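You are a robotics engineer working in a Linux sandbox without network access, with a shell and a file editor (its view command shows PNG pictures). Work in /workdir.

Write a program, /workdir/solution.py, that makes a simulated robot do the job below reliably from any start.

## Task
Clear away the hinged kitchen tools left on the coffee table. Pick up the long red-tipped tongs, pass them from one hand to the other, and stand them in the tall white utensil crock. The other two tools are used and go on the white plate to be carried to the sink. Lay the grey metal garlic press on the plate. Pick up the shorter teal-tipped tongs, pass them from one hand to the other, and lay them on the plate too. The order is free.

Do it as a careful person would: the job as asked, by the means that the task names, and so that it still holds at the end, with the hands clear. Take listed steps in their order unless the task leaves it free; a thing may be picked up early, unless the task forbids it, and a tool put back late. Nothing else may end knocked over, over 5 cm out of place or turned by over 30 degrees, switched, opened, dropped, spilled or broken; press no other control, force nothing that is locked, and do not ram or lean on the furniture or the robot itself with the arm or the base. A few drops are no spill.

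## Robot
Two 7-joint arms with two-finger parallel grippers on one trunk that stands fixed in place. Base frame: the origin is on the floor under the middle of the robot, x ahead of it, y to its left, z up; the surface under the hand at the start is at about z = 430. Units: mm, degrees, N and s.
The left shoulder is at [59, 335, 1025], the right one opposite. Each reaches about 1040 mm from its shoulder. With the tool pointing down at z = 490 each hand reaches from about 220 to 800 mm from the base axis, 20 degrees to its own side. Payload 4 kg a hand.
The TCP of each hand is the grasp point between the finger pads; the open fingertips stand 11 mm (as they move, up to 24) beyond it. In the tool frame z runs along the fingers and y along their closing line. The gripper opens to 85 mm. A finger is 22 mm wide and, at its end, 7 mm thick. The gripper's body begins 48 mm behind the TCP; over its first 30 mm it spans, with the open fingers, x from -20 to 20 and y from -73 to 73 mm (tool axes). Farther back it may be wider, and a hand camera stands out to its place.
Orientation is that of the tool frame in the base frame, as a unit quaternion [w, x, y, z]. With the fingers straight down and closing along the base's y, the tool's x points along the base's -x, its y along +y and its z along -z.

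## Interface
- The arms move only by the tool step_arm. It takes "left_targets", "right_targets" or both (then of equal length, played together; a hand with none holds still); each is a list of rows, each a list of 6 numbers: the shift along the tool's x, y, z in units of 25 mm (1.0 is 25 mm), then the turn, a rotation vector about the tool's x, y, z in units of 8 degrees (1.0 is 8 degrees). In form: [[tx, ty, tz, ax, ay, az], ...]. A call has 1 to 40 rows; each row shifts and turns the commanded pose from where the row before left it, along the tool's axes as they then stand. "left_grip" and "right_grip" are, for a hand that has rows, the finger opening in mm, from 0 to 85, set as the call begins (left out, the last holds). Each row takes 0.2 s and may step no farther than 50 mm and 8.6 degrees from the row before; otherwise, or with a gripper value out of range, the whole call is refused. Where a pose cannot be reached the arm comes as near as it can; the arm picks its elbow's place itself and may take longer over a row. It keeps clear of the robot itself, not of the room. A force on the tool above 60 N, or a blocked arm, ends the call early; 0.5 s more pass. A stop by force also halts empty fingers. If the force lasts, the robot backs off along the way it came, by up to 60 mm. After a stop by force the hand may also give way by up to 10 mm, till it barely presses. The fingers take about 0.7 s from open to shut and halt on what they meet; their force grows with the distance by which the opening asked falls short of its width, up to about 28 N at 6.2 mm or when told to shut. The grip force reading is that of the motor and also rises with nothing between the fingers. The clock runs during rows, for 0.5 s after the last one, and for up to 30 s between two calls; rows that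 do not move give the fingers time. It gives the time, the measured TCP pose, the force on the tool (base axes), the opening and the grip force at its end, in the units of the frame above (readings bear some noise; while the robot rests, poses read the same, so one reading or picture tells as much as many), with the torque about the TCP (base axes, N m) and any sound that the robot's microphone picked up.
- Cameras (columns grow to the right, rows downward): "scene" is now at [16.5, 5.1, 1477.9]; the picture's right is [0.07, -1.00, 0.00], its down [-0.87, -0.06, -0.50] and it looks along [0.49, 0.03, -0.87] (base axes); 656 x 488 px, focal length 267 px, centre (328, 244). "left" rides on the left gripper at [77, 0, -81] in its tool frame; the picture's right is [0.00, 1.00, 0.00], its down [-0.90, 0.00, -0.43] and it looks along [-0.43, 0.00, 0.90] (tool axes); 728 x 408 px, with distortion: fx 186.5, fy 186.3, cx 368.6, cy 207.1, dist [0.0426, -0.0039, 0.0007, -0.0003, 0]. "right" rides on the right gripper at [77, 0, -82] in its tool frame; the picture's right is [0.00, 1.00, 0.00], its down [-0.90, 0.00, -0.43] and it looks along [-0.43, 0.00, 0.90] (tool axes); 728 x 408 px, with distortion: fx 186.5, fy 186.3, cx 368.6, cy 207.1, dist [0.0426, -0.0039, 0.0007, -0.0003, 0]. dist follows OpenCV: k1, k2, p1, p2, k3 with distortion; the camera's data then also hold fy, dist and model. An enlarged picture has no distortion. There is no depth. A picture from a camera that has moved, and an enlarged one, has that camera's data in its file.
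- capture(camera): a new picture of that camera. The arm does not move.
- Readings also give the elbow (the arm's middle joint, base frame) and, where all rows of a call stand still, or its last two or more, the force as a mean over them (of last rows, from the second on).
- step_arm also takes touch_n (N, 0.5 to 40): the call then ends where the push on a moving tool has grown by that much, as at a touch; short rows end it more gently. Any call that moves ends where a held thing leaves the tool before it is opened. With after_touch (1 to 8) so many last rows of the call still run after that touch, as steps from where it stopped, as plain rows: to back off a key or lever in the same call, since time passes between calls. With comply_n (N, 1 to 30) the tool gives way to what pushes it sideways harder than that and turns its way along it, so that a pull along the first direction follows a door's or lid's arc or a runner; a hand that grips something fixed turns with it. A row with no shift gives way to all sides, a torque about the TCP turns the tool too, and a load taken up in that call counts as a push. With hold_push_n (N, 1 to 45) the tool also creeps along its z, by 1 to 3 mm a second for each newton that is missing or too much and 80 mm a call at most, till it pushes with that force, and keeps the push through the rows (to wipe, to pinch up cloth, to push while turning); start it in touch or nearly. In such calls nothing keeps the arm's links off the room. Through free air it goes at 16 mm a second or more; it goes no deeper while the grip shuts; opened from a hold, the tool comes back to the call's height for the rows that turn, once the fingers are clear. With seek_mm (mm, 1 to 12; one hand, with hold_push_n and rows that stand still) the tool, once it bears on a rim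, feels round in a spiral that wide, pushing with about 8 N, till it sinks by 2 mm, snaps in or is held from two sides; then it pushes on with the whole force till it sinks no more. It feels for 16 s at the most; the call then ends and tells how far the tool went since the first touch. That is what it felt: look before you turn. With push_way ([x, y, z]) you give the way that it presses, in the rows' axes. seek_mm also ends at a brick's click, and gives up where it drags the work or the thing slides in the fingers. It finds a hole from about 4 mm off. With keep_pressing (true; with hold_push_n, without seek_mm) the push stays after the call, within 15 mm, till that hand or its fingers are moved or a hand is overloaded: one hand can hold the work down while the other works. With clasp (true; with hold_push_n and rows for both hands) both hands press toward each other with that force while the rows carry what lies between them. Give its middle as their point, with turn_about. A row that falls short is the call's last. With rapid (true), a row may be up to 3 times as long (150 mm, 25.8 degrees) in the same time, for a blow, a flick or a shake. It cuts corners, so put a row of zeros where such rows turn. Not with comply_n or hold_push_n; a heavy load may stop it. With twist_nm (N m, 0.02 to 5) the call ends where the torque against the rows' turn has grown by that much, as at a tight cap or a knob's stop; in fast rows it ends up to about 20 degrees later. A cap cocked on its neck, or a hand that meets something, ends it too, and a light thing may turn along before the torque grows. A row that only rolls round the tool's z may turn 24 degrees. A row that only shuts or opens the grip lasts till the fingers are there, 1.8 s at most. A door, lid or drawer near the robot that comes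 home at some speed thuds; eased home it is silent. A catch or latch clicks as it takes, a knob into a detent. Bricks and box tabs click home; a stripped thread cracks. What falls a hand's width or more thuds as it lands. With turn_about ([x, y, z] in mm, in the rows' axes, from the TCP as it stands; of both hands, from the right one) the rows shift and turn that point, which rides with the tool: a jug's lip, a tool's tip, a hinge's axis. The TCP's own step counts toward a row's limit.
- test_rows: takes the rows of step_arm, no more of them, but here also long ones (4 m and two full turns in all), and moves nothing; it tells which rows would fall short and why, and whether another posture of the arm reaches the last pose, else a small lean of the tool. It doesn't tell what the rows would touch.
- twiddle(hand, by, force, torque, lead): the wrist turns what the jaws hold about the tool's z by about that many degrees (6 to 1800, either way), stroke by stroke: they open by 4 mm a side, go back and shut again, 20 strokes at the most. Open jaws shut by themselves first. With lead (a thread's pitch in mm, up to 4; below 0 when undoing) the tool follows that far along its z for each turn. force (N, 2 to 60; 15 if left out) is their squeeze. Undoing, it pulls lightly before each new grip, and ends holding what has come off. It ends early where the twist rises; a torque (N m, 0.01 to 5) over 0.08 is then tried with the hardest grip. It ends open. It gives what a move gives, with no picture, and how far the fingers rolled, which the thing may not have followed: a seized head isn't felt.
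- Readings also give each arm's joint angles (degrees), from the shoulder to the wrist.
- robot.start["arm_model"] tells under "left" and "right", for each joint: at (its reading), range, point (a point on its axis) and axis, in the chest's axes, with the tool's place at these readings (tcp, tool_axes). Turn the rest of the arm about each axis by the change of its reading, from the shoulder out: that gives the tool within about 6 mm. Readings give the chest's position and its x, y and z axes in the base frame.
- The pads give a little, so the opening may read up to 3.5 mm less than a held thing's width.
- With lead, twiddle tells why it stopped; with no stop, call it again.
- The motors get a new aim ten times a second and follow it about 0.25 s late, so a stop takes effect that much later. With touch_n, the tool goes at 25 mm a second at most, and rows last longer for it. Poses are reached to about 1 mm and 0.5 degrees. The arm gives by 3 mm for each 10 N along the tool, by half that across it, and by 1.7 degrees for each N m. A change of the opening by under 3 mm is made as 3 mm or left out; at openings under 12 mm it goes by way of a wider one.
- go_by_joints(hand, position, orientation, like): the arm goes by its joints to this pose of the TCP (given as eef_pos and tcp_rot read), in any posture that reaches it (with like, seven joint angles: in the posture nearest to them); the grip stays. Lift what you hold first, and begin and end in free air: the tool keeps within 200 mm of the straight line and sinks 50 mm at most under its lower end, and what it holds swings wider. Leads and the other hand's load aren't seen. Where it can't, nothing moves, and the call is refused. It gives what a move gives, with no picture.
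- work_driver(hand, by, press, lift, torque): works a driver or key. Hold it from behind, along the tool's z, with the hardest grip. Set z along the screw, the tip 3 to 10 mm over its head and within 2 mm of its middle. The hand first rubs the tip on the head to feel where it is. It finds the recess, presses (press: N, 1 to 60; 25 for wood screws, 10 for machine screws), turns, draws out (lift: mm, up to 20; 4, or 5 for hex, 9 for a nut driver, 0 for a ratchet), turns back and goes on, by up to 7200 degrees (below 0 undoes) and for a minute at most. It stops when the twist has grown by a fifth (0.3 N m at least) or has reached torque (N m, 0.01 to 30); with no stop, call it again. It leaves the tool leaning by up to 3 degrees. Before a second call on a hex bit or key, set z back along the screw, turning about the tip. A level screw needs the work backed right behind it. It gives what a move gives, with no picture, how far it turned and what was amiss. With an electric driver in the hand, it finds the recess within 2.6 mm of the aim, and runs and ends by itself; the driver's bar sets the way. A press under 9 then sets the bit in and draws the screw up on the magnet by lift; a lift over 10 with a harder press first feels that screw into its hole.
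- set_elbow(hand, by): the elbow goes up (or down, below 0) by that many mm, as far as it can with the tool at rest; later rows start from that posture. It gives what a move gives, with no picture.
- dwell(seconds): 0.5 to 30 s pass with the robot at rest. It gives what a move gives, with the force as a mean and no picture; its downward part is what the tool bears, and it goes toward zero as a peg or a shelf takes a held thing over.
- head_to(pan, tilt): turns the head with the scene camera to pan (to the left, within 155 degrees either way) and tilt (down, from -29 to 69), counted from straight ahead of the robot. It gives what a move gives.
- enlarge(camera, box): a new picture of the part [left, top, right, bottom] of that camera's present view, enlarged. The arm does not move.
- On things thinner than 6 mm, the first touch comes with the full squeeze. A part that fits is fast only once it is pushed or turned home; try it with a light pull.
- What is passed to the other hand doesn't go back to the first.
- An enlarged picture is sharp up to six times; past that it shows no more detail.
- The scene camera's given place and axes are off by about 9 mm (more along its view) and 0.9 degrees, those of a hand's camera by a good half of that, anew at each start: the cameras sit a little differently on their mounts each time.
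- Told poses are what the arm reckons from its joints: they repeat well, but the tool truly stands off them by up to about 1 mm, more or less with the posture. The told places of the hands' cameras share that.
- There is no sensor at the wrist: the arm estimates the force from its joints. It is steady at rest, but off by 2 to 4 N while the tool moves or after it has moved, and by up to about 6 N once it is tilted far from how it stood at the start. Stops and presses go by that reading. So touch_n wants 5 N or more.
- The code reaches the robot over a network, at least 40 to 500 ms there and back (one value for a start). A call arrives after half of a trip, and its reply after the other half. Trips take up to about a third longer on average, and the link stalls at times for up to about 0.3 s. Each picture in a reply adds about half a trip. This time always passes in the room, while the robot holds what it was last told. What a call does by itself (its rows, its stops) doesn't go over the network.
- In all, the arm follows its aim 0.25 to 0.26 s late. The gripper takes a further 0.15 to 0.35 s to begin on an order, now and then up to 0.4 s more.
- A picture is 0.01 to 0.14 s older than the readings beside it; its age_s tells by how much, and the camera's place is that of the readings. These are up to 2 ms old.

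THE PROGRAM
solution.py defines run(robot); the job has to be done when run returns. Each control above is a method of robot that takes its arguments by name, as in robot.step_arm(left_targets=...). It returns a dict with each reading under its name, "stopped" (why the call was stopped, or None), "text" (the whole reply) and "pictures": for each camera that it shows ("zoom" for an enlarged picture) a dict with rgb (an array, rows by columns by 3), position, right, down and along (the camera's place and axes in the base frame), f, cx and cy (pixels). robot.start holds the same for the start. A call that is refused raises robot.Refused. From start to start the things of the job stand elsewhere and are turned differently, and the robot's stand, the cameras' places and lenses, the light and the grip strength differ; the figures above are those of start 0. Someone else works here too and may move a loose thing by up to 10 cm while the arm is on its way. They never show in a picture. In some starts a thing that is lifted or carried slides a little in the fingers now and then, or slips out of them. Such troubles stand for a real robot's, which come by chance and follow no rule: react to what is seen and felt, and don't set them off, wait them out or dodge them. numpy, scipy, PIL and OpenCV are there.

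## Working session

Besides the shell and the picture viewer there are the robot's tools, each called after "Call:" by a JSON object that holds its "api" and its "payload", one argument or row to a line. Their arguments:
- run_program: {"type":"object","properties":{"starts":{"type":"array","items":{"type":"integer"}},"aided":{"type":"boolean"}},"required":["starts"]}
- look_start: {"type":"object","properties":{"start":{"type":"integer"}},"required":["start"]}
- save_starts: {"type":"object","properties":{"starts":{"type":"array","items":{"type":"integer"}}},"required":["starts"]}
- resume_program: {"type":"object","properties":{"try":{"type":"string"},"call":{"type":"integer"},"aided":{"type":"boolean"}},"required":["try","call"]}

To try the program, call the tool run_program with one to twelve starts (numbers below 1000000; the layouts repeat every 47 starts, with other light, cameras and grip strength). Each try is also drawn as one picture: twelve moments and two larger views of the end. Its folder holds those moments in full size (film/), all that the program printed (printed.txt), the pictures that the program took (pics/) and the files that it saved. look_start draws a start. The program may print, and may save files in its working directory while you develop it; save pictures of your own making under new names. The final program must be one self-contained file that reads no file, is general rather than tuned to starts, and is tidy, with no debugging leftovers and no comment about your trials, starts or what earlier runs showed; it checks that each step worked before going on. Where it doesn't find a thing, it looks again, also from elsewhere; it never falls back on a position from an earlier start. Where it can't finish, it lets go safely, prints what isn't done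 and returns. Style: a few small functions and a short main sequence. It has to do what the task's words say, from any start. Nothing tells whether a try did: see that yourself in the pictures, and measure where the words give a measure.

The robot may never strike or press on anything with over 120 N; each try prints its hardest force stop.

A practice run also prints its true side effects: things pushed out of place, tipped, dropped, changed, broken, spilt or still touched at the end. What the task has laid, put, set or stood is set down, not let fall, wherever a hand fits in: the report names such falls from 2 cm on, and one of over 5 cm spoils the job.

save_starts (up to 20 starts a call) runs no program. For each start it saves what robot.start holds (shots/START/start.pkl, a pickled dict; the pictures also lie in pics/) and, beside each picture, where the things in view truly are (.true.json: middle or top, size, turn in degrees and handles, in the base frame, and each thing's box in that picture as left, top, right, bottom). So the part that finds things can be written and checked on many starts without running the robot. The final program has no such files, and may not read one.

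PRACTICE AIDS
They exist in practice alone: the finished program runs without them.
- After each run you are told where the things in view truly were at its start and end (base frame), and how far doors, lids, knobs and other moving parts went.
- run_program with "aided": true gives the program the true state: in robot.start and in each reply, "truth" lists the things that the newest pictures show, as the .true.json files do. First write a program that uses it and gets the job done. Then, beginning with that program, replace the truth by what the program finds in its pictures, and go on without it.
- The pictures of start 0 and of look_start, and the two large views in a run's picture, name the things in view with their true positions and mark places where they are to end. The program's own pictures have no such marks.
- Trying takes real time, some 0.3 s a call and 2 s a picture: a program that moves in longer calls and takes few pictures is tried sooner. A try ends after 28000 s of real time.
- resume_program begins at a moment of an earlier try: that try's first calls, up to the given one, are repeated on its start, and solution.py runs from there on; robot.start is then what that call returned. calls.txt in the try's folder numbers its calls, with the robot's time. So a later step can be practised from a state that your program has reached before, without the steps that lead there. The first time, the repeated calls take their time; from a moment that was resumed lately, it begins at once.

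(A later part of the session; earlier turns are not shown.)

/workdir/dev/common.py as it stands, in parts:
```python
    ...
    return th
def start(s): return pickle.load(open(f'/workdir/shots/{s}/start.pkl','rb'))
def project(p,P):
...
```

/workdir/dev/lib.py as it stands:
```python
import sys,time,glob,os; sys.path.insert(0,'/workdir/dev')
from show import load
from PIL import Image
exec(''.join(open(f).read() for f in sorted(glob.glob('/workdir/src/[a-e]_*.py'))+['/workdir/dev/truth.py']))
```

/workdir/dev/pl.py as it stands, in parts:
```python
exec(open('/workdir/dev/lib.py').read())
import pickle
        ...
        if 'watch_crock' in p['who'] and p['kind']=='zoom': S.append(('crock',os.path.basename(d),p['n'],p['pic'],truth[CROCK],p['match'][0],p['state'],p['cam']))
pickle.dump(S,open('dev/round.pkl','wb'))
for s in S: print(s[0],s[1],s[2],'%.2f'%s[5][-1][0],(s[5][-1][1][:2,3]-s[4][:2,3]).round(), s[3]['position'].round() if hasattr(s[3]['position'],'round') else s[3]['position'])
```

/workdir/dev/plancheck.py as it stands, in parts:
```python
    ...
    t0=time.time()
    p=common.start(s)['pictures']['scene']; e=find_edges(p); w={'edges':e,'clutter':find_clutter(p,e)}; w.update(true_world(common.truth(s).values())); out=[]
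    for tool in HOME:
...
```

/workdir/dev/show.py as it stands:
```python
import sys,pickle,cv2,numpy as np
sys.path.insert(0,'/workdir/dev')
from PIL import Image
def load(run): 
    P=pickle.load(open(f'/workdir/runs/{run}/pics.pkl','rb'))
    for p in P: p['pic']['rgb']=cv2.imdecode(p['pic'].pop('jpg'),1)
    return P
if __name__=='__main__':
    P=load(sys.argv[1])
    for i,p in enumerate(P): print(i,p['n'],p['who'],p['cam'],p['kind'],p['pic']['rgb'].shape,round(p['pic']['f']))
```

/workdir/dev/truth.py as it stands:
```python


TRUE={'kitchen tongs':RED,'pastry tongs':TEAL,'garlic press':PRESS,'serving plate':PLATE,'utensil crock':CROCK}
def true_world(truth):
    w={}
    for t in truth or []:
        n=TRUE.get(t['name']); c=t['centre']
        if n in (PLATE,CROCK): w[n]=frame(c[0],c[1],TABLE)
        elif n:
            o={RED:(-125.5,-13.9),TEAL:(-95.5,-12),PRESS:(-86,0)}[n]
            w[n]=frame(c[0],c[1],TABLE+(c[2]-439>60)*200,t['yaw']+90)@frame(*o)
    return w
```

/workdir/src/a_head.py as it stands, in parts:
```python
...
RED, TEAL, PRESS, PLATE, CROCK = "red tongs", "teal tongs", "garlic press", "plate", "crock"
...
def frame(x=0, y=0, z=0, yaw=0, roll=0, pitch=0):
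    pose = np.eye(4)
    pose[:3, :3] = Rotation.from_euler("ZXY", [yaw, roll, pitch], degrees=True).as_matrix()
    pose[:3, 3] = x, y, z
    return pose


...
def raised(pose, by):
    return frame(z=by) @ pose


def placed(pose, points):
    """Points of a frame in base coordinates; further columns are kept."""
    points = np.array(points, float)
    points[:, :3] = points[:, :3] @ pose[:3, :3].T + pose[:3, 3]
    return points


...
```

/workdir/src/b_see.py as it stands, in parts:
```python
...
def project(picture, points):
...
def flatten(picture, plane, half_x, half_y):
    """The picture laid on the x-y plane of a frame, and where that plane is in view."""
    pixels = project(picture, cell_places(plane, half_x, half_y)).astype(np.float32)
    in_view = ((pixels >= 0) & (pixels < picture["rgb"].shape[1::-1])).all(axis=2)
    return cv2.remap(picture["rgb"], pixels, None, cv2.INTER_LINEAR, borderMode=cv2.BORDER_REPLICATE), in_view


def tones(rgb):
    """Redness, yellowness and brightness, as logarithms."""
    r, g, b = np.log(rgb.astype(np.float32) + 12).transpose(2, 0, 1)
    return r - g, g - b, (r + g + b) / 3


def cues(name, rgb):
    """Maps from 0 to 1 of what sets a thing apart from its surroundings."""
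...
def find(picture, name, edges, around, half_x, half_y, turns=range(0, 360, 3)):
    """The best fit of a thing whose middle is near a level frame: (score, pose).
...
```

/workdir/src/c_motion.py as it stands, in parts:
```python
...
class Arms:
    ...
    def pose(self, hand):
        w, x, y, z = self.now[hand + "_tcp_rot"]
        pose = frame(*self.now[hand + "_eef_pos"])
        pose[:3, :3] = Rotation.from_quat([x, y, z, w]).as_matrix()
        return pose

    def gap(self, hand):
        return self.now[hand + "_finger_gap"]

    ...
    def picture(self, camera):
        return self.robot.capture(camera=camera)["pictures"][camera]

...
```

View /workdir/dev/m.png

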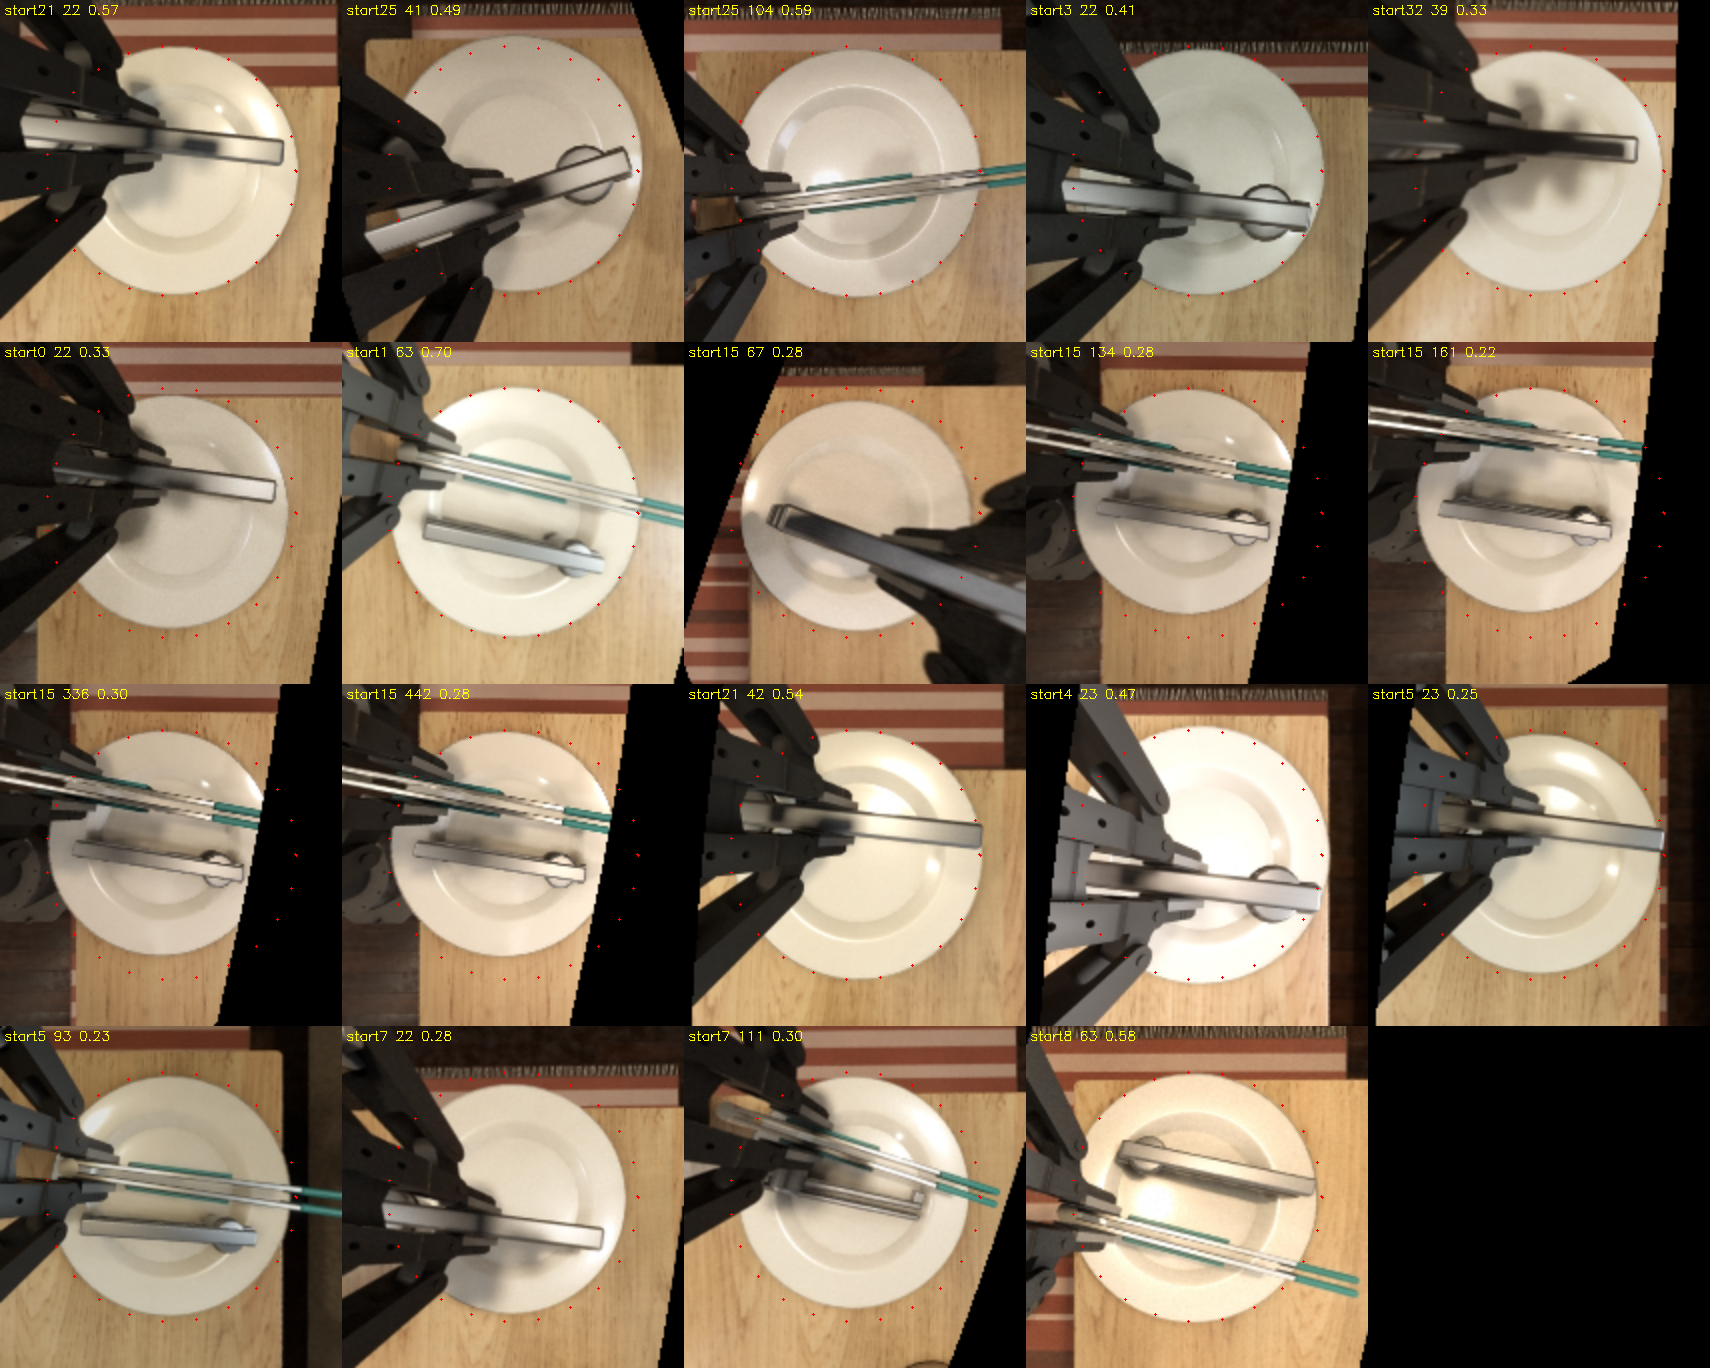

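```bash
cd /workdir && python3 - <<'P'
exec(open('/workdir/dev/lib.py').read())
import pickle
S=[s for s in pickle.load(open('dev/round.pkl','rb')) if s[0]=='crock']
seen=set(); ims=[]
for s in S:
    if s[1] in seen: continue
    seen.add(s[1])
    im,v=flatten(s[3],raised(s[4],170),110,110); c=cues(CROCK,im)[0]
    for im in (im*v[...,None],np.uint8(np.dstack([c]*3)*255)):
        im=cv2.resize(im,None,fx=3,fy=3)
        for a in np.linspace(0,6.28,24): cv2.circle(im,(int(166+99*np.cos(a)),int(166+99*np.sin(a))),1,(255,0,0),-1)
        cv2.putText(im,s[1][4:]+' %d %.2f'%(s[2],s[5][-1][0]),(4,14),0,.45,(255,255,0),1); ims.append(im)
while len(ims)%4: ims.append(ims[0]*0)
Image.fromarray(np.vstack([np.hstack(ims[i:i+4]) for i in range(0,len(ims),4)])).save('dev/m.png')
# offset along the view
for s in pickle.load(open('dev/round.pkl','rb')):
    name=PLATE if s[0]=='plate' else CROCK
    res=[]
    for k in range(-36,37,3):
        pic={**s[3],'position':np.array(s[3]['position'])+k*np.array(s[3]['along'])}
        sc,T=find(pic,name,None,s[4],140,140); res.append((sc,k,(T[:2,3]-s[4][:2,3]).round()))
    b=max(res,key=lambda r:r[0]); print(s[0],s[1],s[2],s[7],'%.2f -> %.2f'%(s[5][-1][0],b[0]),b[1],b[2],'h',round(s[3]['position'][2]-430))
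P
```

```text
plate 011_start21 22 right 0.57 -> 0.62 -3 [4. 0.] h 187
plate 011_start21 95 right 0.68 -> 0.68 0 [2. 0.] h 204
plate 011_start25 41 left 0.49 -> 0.54 3 [ 2. -8.] h 187
plate 011_start25 64 left 0.48 -> 0.54 3 [ 2. -8.] h 188
plate 011_start25 104 right 0.59 -> 0.67 -3 [2. 2.] h 203
plate 011_start25 215 right 0.59 -> 0.59 -3 [2. 2.] h 188
plate 011_start3 22 right 0.41 -> 0.51 -6 [6. 0.] h 189
plate 011_start3 61 right 0.55 -> 0.62 -3 [4. 0.] h 203
plate 011_start32 39 right 0.33 -> 0.56 -6 [2. 0.] h 170
plate 011_start32 78 right 0.41 -> 0.53 -6 [2. 0.] h 204
plate 012_start0 22 right 0.33 -> 0.56 -15 [0. 2.] h 187
crock 012_start0 148 left 0.53 -> 0.54 0 [ 2. -2.] h 473
plate 012_start1 22 right 0.50 -> 0.52 -3 [ 4. -2.] h 188
plate 012_start1 63 right 0.70 -> 0.70 -3 [4. 0.] h 203
crock 012_start1 109 left 0.55 -> 0.57 -3 [0. 4.] h 474
plate 012_start15 43 left 0.22 -> 0.60 -15 [-6.  2.] h 188
plate 012_start15 67 left 0.28 -> 0.68 -15 [2. 0.] h 148
plate 012_start15 108 right 0.20 -> 0.70 -24 [-10.  -8.] h 198
plate 012_start15 134 right 0.28 -> 0.61 -21 [-6. -6.] h 173
plate 012_start15 158 right 0.30 -> 0.62 -21 [-6. -6.] h 174
plate 012_start15 161 right 0.22 -> 0.62 -21 [-8. -6.] h 174
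crock 012_start15 205 left 0.23 -> 0.54 -27 [-4.  6.] h 472
crock 012_start15 236 left 0.22 -> 0.57 -21 [-6.  8.] h 473
crock 012_start15 265 left 0.23 -> 0.58 -21 [-6.  8.] h 473
plate 012_start15 312 right 0.29 -> 0.62 -21 [-6. -6.] h 175
plate 012_start15 336 right 0.30 -> 0.62 -21 [-6. -6.] h 174
plate 012_start15 339 right 0.24 -> 0.63 -21 [-8. -6.] h 174
crock 012_start15 387 left 0.25 -> 0.58 -27 [-4.  6.] h 473
crock 012_start15 416 left 0.24 -> 0.57 -21 [-6.  8.] h 474
plate 012_start15 442 right 0.28 -> 0.61 -21 [-6. -6.] h 174
plate 012_start15 487 right 0.27 -> 0.62 -21 [-6. -6.] h 174
crock 012_start15 514 left 0.23 -> 0.58 -27 [-4.  6.] h 474
crock 012_start15 564 left 0.24 -> 0.58 -27 [-4.  6.] h 474
plate 012_start21 42 right 0.54 -> 0.54 0 [ 2. -2.] h 200
plate 012_start21 116 right 0.59 -> 0.63 -3 [ 6. -2.] h 202
crock 012_start21 181 left 0.53 -> 0.54 -6 [-2. -4.] h 473
plate 012_start4 23 right 0.47 -> 0.48 3 [6. 2.] h 198
plate 012_start4 64 right 0.47 -> 0.67 6 [4. 0.] h 203
crock 012_start4 113 left 0.59 -> 0.61 -3 [-4.  0.] h 473
plate 012_start5 23 right 0.25 -> 0.54 -9 [0. 0.] h 198
plate 012_start5 50 right 0.28 -> 0.51 -9 [2. 0.] h 198
plate 012_start5 93 right 0.23 -> 0.70 -9 [0. 0.] h 202
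plate 012_start5 117 right 0.30 -> 0.54 -9 [0. 0.] h 208
crock 012_start5 161 left 0.17 -> 0.54 -30 [-6.  6.] h 472
crock 012_start5 190 left 0.18 -> 0.57 -30 [-6.  6.] h 473
crock 012_start5 219 left 0.16 -> 0.61 -30 [-6.  6.] h 474
crock 012_start5 269 left 0.16 -> 0.60 -30 [-6.  6.] h 473
crock 012_start5 298 left 0.17 -> 0.60 -30 [-6.  6.] h 473
crock 012_start5 327 left 0.17 -> 0.61 -30 [-6.  6.] h 474
crock 012_start5 377 left 0.16 -> 0.58 -30 [-6.  6.] h 474
plate 012_start7 22 right 0.28 -> 0.56 -18 [-2. -2.] h 189
plate 012_start7 84 right 0.23 -> 0.71 -15 [-2. -2.] h 201
plate 012_start7 111 right 0.30 -> 0.62 -18 [0. 0.] h 197
crock 012_start7 155 left 0.49 -> 0.51 -3 [-6.  4.] h 473
plate 012_start8 22 right 0.55 -> 0.58 -3 [-2.  2.] h 169
plate 012_start8 63 right 0.58 -> 0.66 -3 [-2.  2.] h 203
crock 012_start8 109 left 0.45 -> 0.53 -12 [0. 6.] h 474
```

View /workdir/dev/m.png

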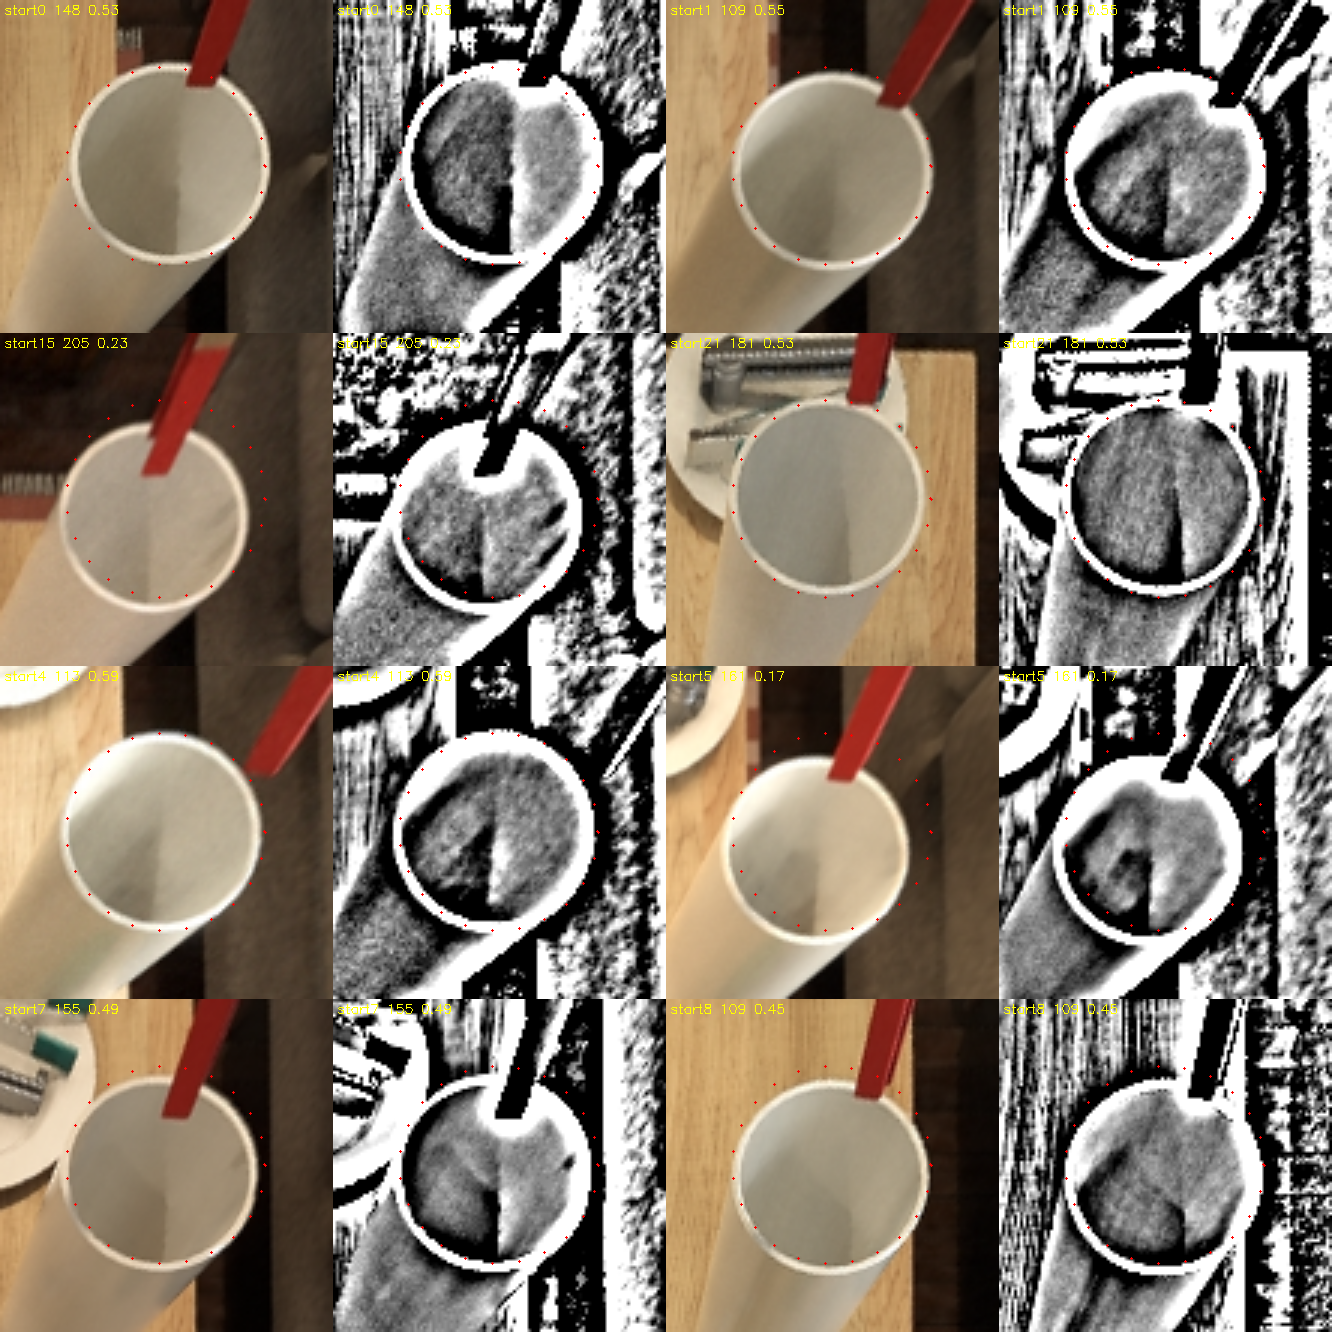

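```bash
cd /workdir && ls shots | head -60 | tr '\n' ' '; python3 - <<'P'
exec(open('/workdir/dev/lib.py').read())
import pickle
ims=[]
for s in (0,1,4,5,7,15):
    st=pickle.load(open(f'shots/{s}/start.pkl','rb'))
    row=[]
    for h in('left','right'):
        p=st['pictures'][h]; w,x,y,z=st[h+'_tcp_rot']; R=Rotation.from_quat([x,y,z,w]).as_matrix()
        print(s,h,(R.T@(np.array(p['position'])-st[h+'_eef_pos'])).round(1),(R.T@p['along']).round(3),round(p['f'],1),round(p['cx'],1),round(p['cy'],1),p['dist'],p['rgb'].shape,st[h+'_finger_gap'])
        im=p['rgb'].copy()
        pts=np.array([(x,y,11) for x in(-11,11) for y in(-49.5,-42.5,42.5,49.5)])@R.T+st[h+'_eef_pos']
        for q in project(p,pts): cv2.circle(im,tuple(map(int,q.round())),1,(0,255,0),-1)
        cv2.putText(im,f'{s} {h}',(180,130),0,.5,(255,255,0),1)
        row.append(cv2.resize(im[110:408,164:564],None,fx=1.1,fy=1.1))
    ims.append(np.hstack(row))
Image.fromarray(np.vstack([np.hstack(ims[i:i+2]) for i in range(0,6,2)])).save('dev/m.png')
P
```

```text
0 1 10 11 12 13 14 15 16 17 18 19 2 20 21 22 23 24 25 26 27 28 29 3 30 31 32 33 34 35 36 37 38 39 4 40 41 42 43 44 45 46 5 6 7 8 9 0 left [ 76.4  -0.9 -81.8] [-0.429  0.     0.903] 186.5 368.6 207.1 [ 0.0426 -0.0039  0.0007 -0.0003  0.    ] (408, 728, 3) 85.2
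0 right [ 76.6   0.8 -81.8] [-0.428 -0.     0.904] 186.5 368.6 207.1 [ 0.0426 -0.0039  0.0007 -0.0003  0.    ] (408, 728, 3) 85.2
1 left [ 77.1  -1.  -82. ] [-0.432 -0.     0.902] 186.5 368.6 207.1 [ 0.0426 -0.0039  0.0007 -0.0003  0.    ] (408, 728, 3) 85.2
1 right [ 76.1   0.  -81.5] [-0.432 -0.001  0.902] 186.5 368.6 207.1 [ 0.0426 -0.0039  0.0007 -0.0003  0.    ] (408, 728, 3) 85.2
4 left [ 77.1   0.6 -82.2] [-0.429  0.002  0.903] 186.5 368.6 207.1 [ 0.0426 -0.0039  0.0007 -0.0003  0.    ] (408, 728, 3) 85.3
4 right [ 77.3  -0.2 -81.9] [-0.429  0.001  0.903] 186.5 368.6 207.1 [ 0.0426 -0.0039  0.0007 -0.0003  0.    ] (408, 728, 3) 85.3
5 left [ 77.6  -0.9 -82.1] [-0.431  0.     0.902] 186.5 368.6 207.1 [ 0.0426 -0.0039  0.0007 -0.0003  0.    ] (408, 728, 3) 85.0
5 right [ 76.1  -0.4 -81.6] [-0.431 -0.     0.902] 186.5 368.6 207.1 [ 0.0426 -0.0039  0.0007 -0.0003  0.    ] (408, 728, 3) 85.0
7 left [ 76.1   0.2 -81.7] [-0.431 -0.001  0.902] 186.5 368.6 207.1 [ 0.0426 -0.0039  0.0007 -0.0003  0.    ] (408, 728, 3) 85.1
7 right [ 76.7   0.7 -80.7] [-0.43  -0.001  0.903] 186.5 368.6 207.1 [ 0.0426 -0.0039  0.0007 -0.0003  0.    ] (408, 728, 3) 85.1
15 left [ 77.7   0.6 -81.8] [-0.43   0.001  0.903] 186.5 368.6 207.1 [ 0.0426 -0.0039  0.0007 -0.0003  0.    ] (408, 728, 3) 85.1
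15 right [ 75.4  -0.7 -76.6] [-0.43   0.     0.903] 186.5 368.6 207.1 [ 0.0426 -0.0039  0.0007 -0.0003  0.    ] (408, 728, 3) 85.1
```

View /workdir/dev/m.png

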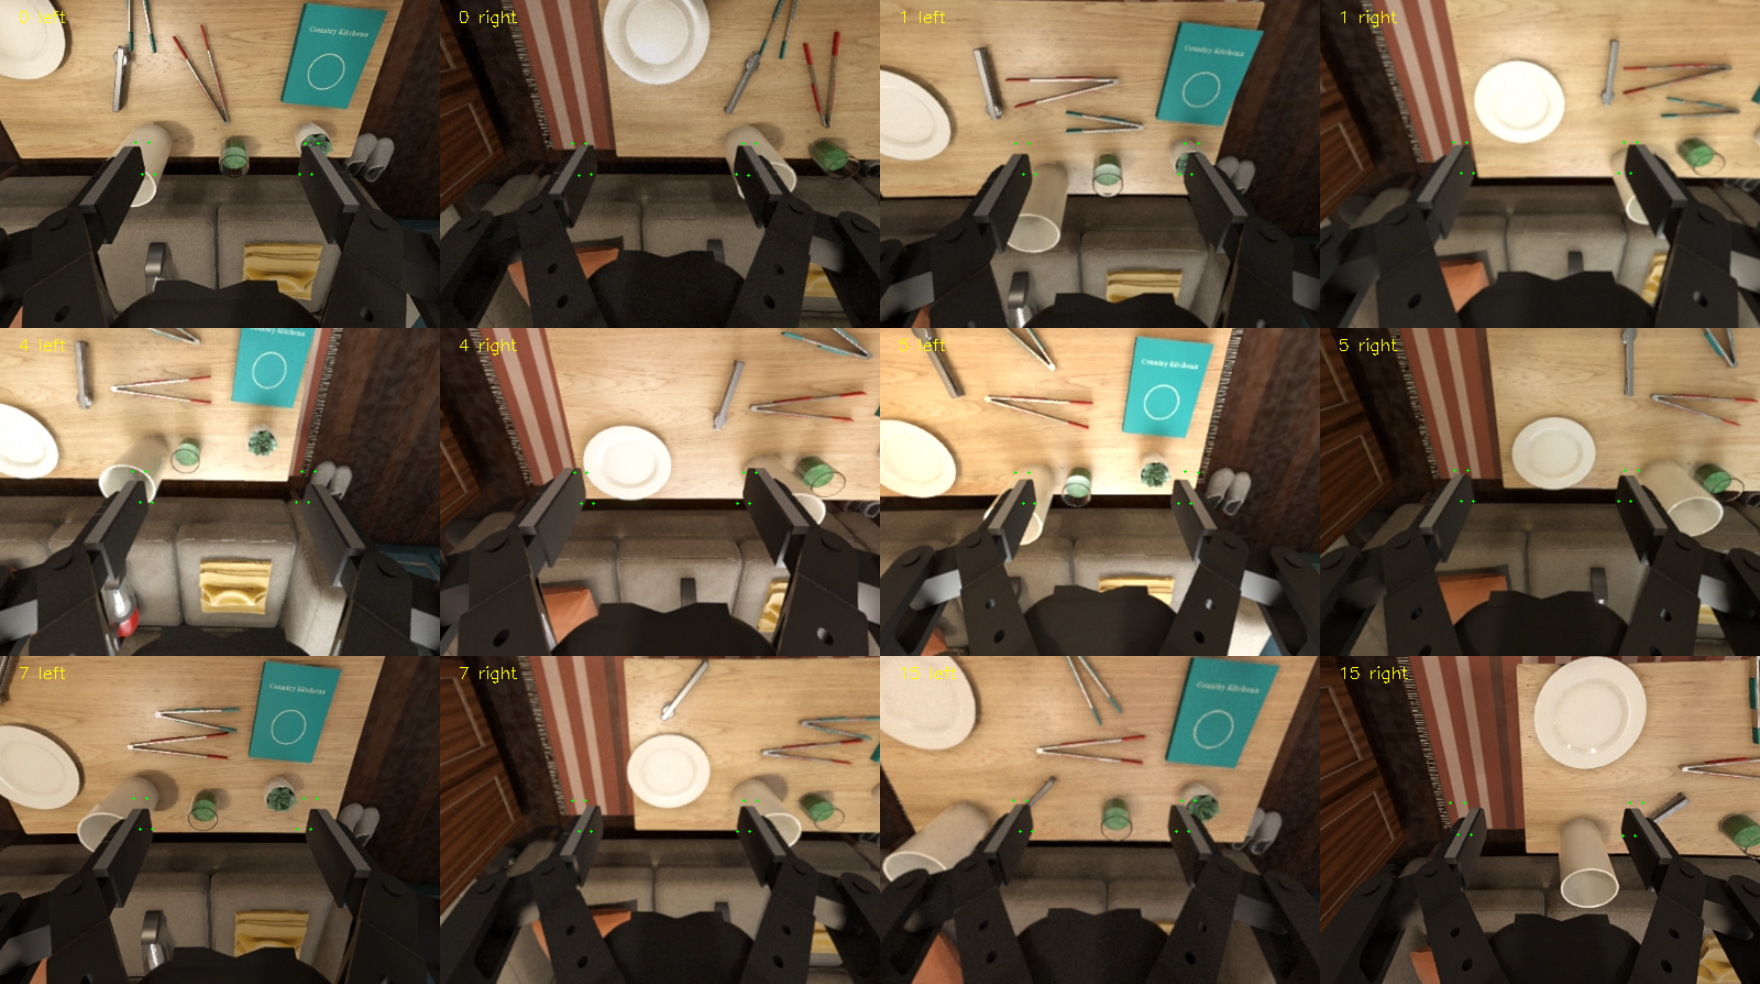

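```bash
cd /workdir && cat > dev/cal.py <<'P'
exec(open('/workdir/dev/lib.py').read())
import pickle
def finger_outline(out):
    x,inner,outer,tip=11+out,42.5-out,49.5+out,11+out
    corners=np.array([(-x,inner,-15),(-x,inner,tip),(x,inner,tip),(x,outer,tip),(x,outer,-15)])
    edge=np.vstack([np.linspace(a,b,int(norm(b-a)/3)+1) for a,b in zip(corners,corners[1:])])
    return np.vstack([edge,edge*(1,-1,1)])
def mount_error(picture,hand):
    bright=tones(picture['rgb'])[2]
    light=np.clip((bright-np.percentile(bright,10))/1.0,0,1)
    error=np.zeros(3)
    for step,reach in((3,13),(1,4),(.4,3)):
        errors=error+step*np.array(list(product(range(-reach,reach+1),repeat=3)))
        sc=0
        for side in(1,-1):
            pts=placed(hand,finger_outline(side*max(step*.7,1.2)))-(errors@hand[:3,:3].T)[:,None]
            sc=sc+side*cv2.remap(light,project(picture,pts).astype(np.float32),None,cv2.INTER_LINEAR,borderMode=cv2.BORDER_REPLICATE).mean(axis=1)
        error=errors[sc.argmax()]
    return sc.max(),error
def hp(state,h):
    w,x,y,z=state[h+'_tcp_rot']; T=frame(*state[h+'_eef_pos']); T[:3,:3]=Rotation.from_quat([x,y,z,w]).as_matrix(); return T
if __name__=='__main__':
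  C={}; ims=[]
  for d in sorted(glob.glob('runs/01[12]_*')):
    run=os.path.basename(d); P=load(run); got={'left':[],'right':[]}
    for p in P:
        if p['who'].startswith('approach') and p['state'][p['cam']+'_finger_gap']>84 and len(got[p['cam']])<4:
            T=hp(p['state'],p['cam']); t=time.time(); sc,e=mount_error(p['pic'],T); got[p['cam']].append((sc,e))
            if len(got[p['cam']])==1:
                im=cv2.resize(p['pic']['rgb'][200:360,240:500],None,fx=1.6,fy=1.6)
                for q in project(p['pic'],placed(T,finger_outline(0))-T[:3,:3]@e): cv2.circle(im,tuple(map(int,((q+.5-(240,200))*1.6-.5).round())),0,(0,255,0),-1)
                ims.append(im)
    for h in got:
        if got[h]: C[run,h]=max(got[h],key=lambda g:g[0])[1]; print(run,h,*['%.2f %s'%(s,e.round(1)) for s,e in got[h]],'along %.0f'%(C[run,h]@(-.43,0,.9)))
  print(time.time()-t); pickle.dump(C,open('dev/cal.pkl','wb'))
  ims=ims[:16]; Image.fromarray(np.vstack([np.hstack(ims[i:i+4]) for i in range(0,len(ims),4)])).save('dev/m.png')
P
python3 dev/cal.py
```

```text
011_start21 left 0.38 [10.4 -1.6 -2.4] 0.45 [-4.2 -0.4 12.2] 0.48 [ 6.  -0.6 -5.2] 0.42 [ 5.2 -0.4 -1.6] along -7
011_start21 right 0.47 [ 6.  -2.   0.4] 0.49 [ 4.6 -1.6  3.2] along 1
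011_start25 left 0.46 [ 1.2 -4.4  6.4] 0.47 [ 2.4 -3.6  3.8] 0.58 [-8.2 -3.8  6.2] 0.48 [ 0.6 -4.   2.6] along 9
011_start25 right 0.47 [6.  0.6 3.4] 0.46 [6. 1. 0.] 0.46 [4.6 0.6 0.2] 0.49 [4.6 0.4 0. ] along -2
011_start3 left 0.51 [ 22.8  -5.6 -25.6] 0.43 [11.6  1.  -8. ] 0.44 [13.  2. -8.] 0.56 [ 2.4  2.4 -5. ] along -6
011_start3 right 0.52 [ 6.  -1.4 -0.6] 0.43 [ 4.2 -1.6  0.2] along -3
011_start32 left 0.46 [ 7.2 -5.4 -5.2] 0.46 [ 7.  -5.6 -6.4] 0.44 [ 6.6 -5.4 -7.8] 0.58 [-2.2 -4.8 -4.6] along -3
011_start32 right 0.44 [ 6.4  1.2 -0.2] 0.44 [ 5.4  1.6 -2.8] 0.48 [6.4 1.4 0. ] 0.50 [-5.2  1.  -0.8] along 2
012_start0 left 0.48 [2.2 1.8 5.4] 0.65 [-7.   1.6  5.8] 0.49 [2.2 1.4 5.4] 0.64 [-6.4  0.6  6.4] along 8
012_start0 right 0.39 [12.6  0.6 -8. ] 0.48 [11.8  0.4 -7.8] 0.52 [13.6  0.6 -6. ] 0.43 [12.6  0.4 -7.6] along -11
012_start1 left 0.53 [-2.2 -0.8  6.8] 0.45 [ 7.  -2.4  4.2] 0.43 [ 8.6 -2.6  4.8] 0.45 [ 7.8 -2.6  4.6] along 7
012_start1 right 0.46 [ 5.6 -2.6  3.4] 0.44 [ 18.6 -14.  -24. ] along 1
012_start15 left 0.37 [17.4  3.  -5. ] 0.48 [16.2  3.4 -5.8] 0.37 [16.6  4.  -6.8] 0.44 [17.  4. -8.] along -12
012_start15 right 0.42 [ 22.6  -6.6 -18.2] 0.46 [ -1.  -18.6   6. ] 0.35 [ -8.2 -14.6  12.8] 0.38 [ 22.2  -6.4 -11.2] along 6
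012_start21 left 0.50 [ 5.  -1.  -2.4] 0.48 [ 5.4 -1.  -6. ] 0.48 [ 6.4 -1.  -2. ] 0.48 [ 5.8 -1.4 -2.2] along -4
012_start21 right 0.45 [ 6.  -2.   2.4] 0.69 [-5.2 -1.4  2.8] 0.50 [ 4.8 -0.6  3.8] 0.70 [-5.2 -2.   2.8] along 5
012_start4 left 0.46 [-2.   0.4 21.4] 0.47 [-3.   0.4 21. ] 0.43 [-23.2  14.   36.8] 0.60 [-3.6  0.6 20.8] along 20
012_start4 right 0.46 [0.2 0.4 5.8] 0.41 [-1.4  0.   2.8] along 5
012_start5 left 0.49 [4.6 1.4 8.2] 0.60 [ 4.6  2.  -3.6] 0.55 [ 6.   2.  -5.4] 0.62 [ 6.8  1.6 -6.2] along -9
012_start5 right 0.31 [12.   0.6 -2.2] 0.38 [ 9.6  1.  -3.6] 0.52 [-0.4  0.  -0.2] 0.49 [-1.   0.  -0.8] along -0
012_start7 left 0.47 [ 5.8 -3.4  7.4] 0.53 [ 6. -3.  3.] 0.59 [-2.2 -0.8  6.2] 0.48 [ 5.  -2.   4.6] along 7
012_start7 right 0.47 [ 4.  -3.   6.8] 0.49 [ 4.  -2.4  5.2] 0.40 [-16.   12.4  26.8] 0.60 [ 5.  -2.4  5.6] along 3
012_start8 left 0.41 [ 28.    9.  -18.4] 0.48 [ 28.8   9.4 -18.8] 0.43 [10.  -3.   1.8] 0.56 [ 0.4 -2.4  3.8] along 3
012_start8 right 0.47 [12.4  2.6  4.8] 0.45 [ 8.4  5.  -2.4] along -1
0.09533238410949707
```

View /workdir/dev/m.png

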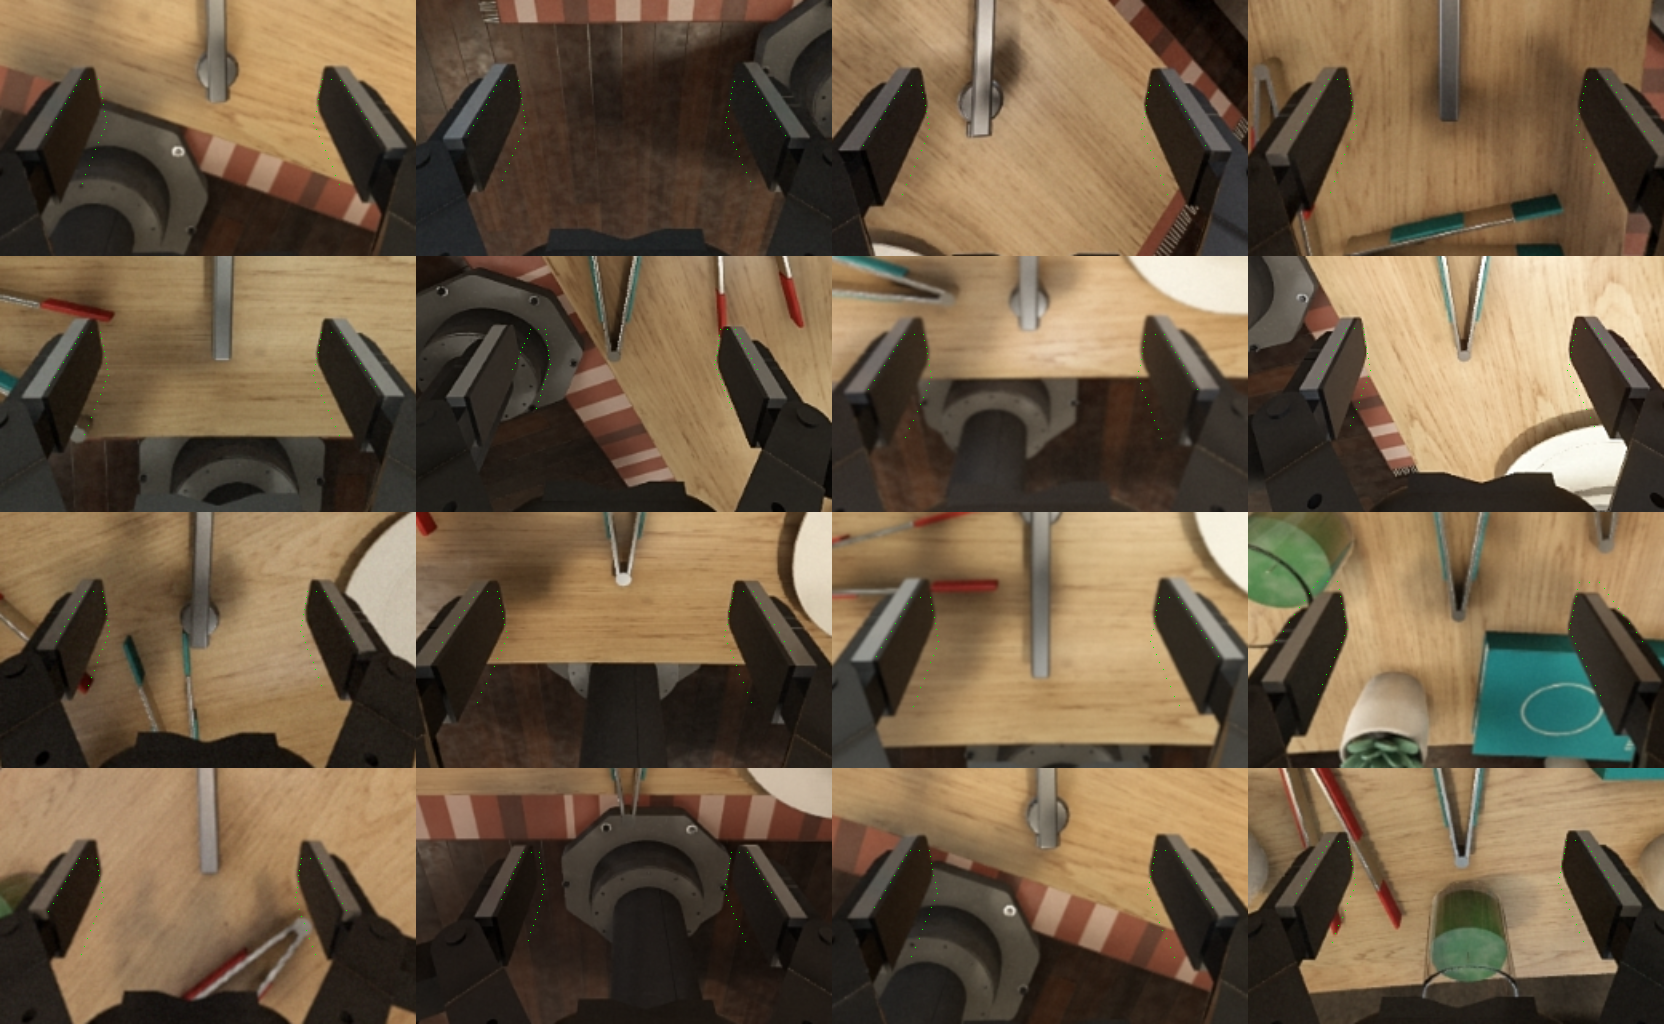

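```bash
cd /workdir && python3 - <<'P'
import sys; sys.path.insert(0,'dev')
from cal import *
ims=[]
for run,h,k in(('012_start21','right',1),('012_start0','left',1),('012_start4','left',3),('012_start5','left',3)):
    p=[p for p in load(run) if p['who'].startswith('approach') and p['cam']==h and p['state'][h+'_finger_gap']>84][k]
    T=hp(p['state'],h); sc,e=mount_error(p['pic'],T)
    im=cv2.resize(p['pic']['rgb'][220:340,250:490],None,fx=3.5,fy=3.5,interpolation=cv2.INTER_CUBIC)
    for q in project(p['pic'],placed(T,finger_outline(0))-T[:3,:3]@e): cv2.circle(im,tuple(map(int,((q+.5-(250,220))*3.5-.5).round())),1,(0,255,0),-1)
    ims.append(im); print(sc,e)
Image.fromarray(np.vstack([np.hstack(ims[i:i+2]) for i in range(0,len(ims),2)])).save('dev/m.png')
P
```

```text
0.6887417 [-5.2 -1.4  2.8]
0.65491843 [-7.   1.6  5.8]
0.60323256 [-3.6  0.6 20.8]
0.61774 [ 6.8  1.6 -6.2]
```

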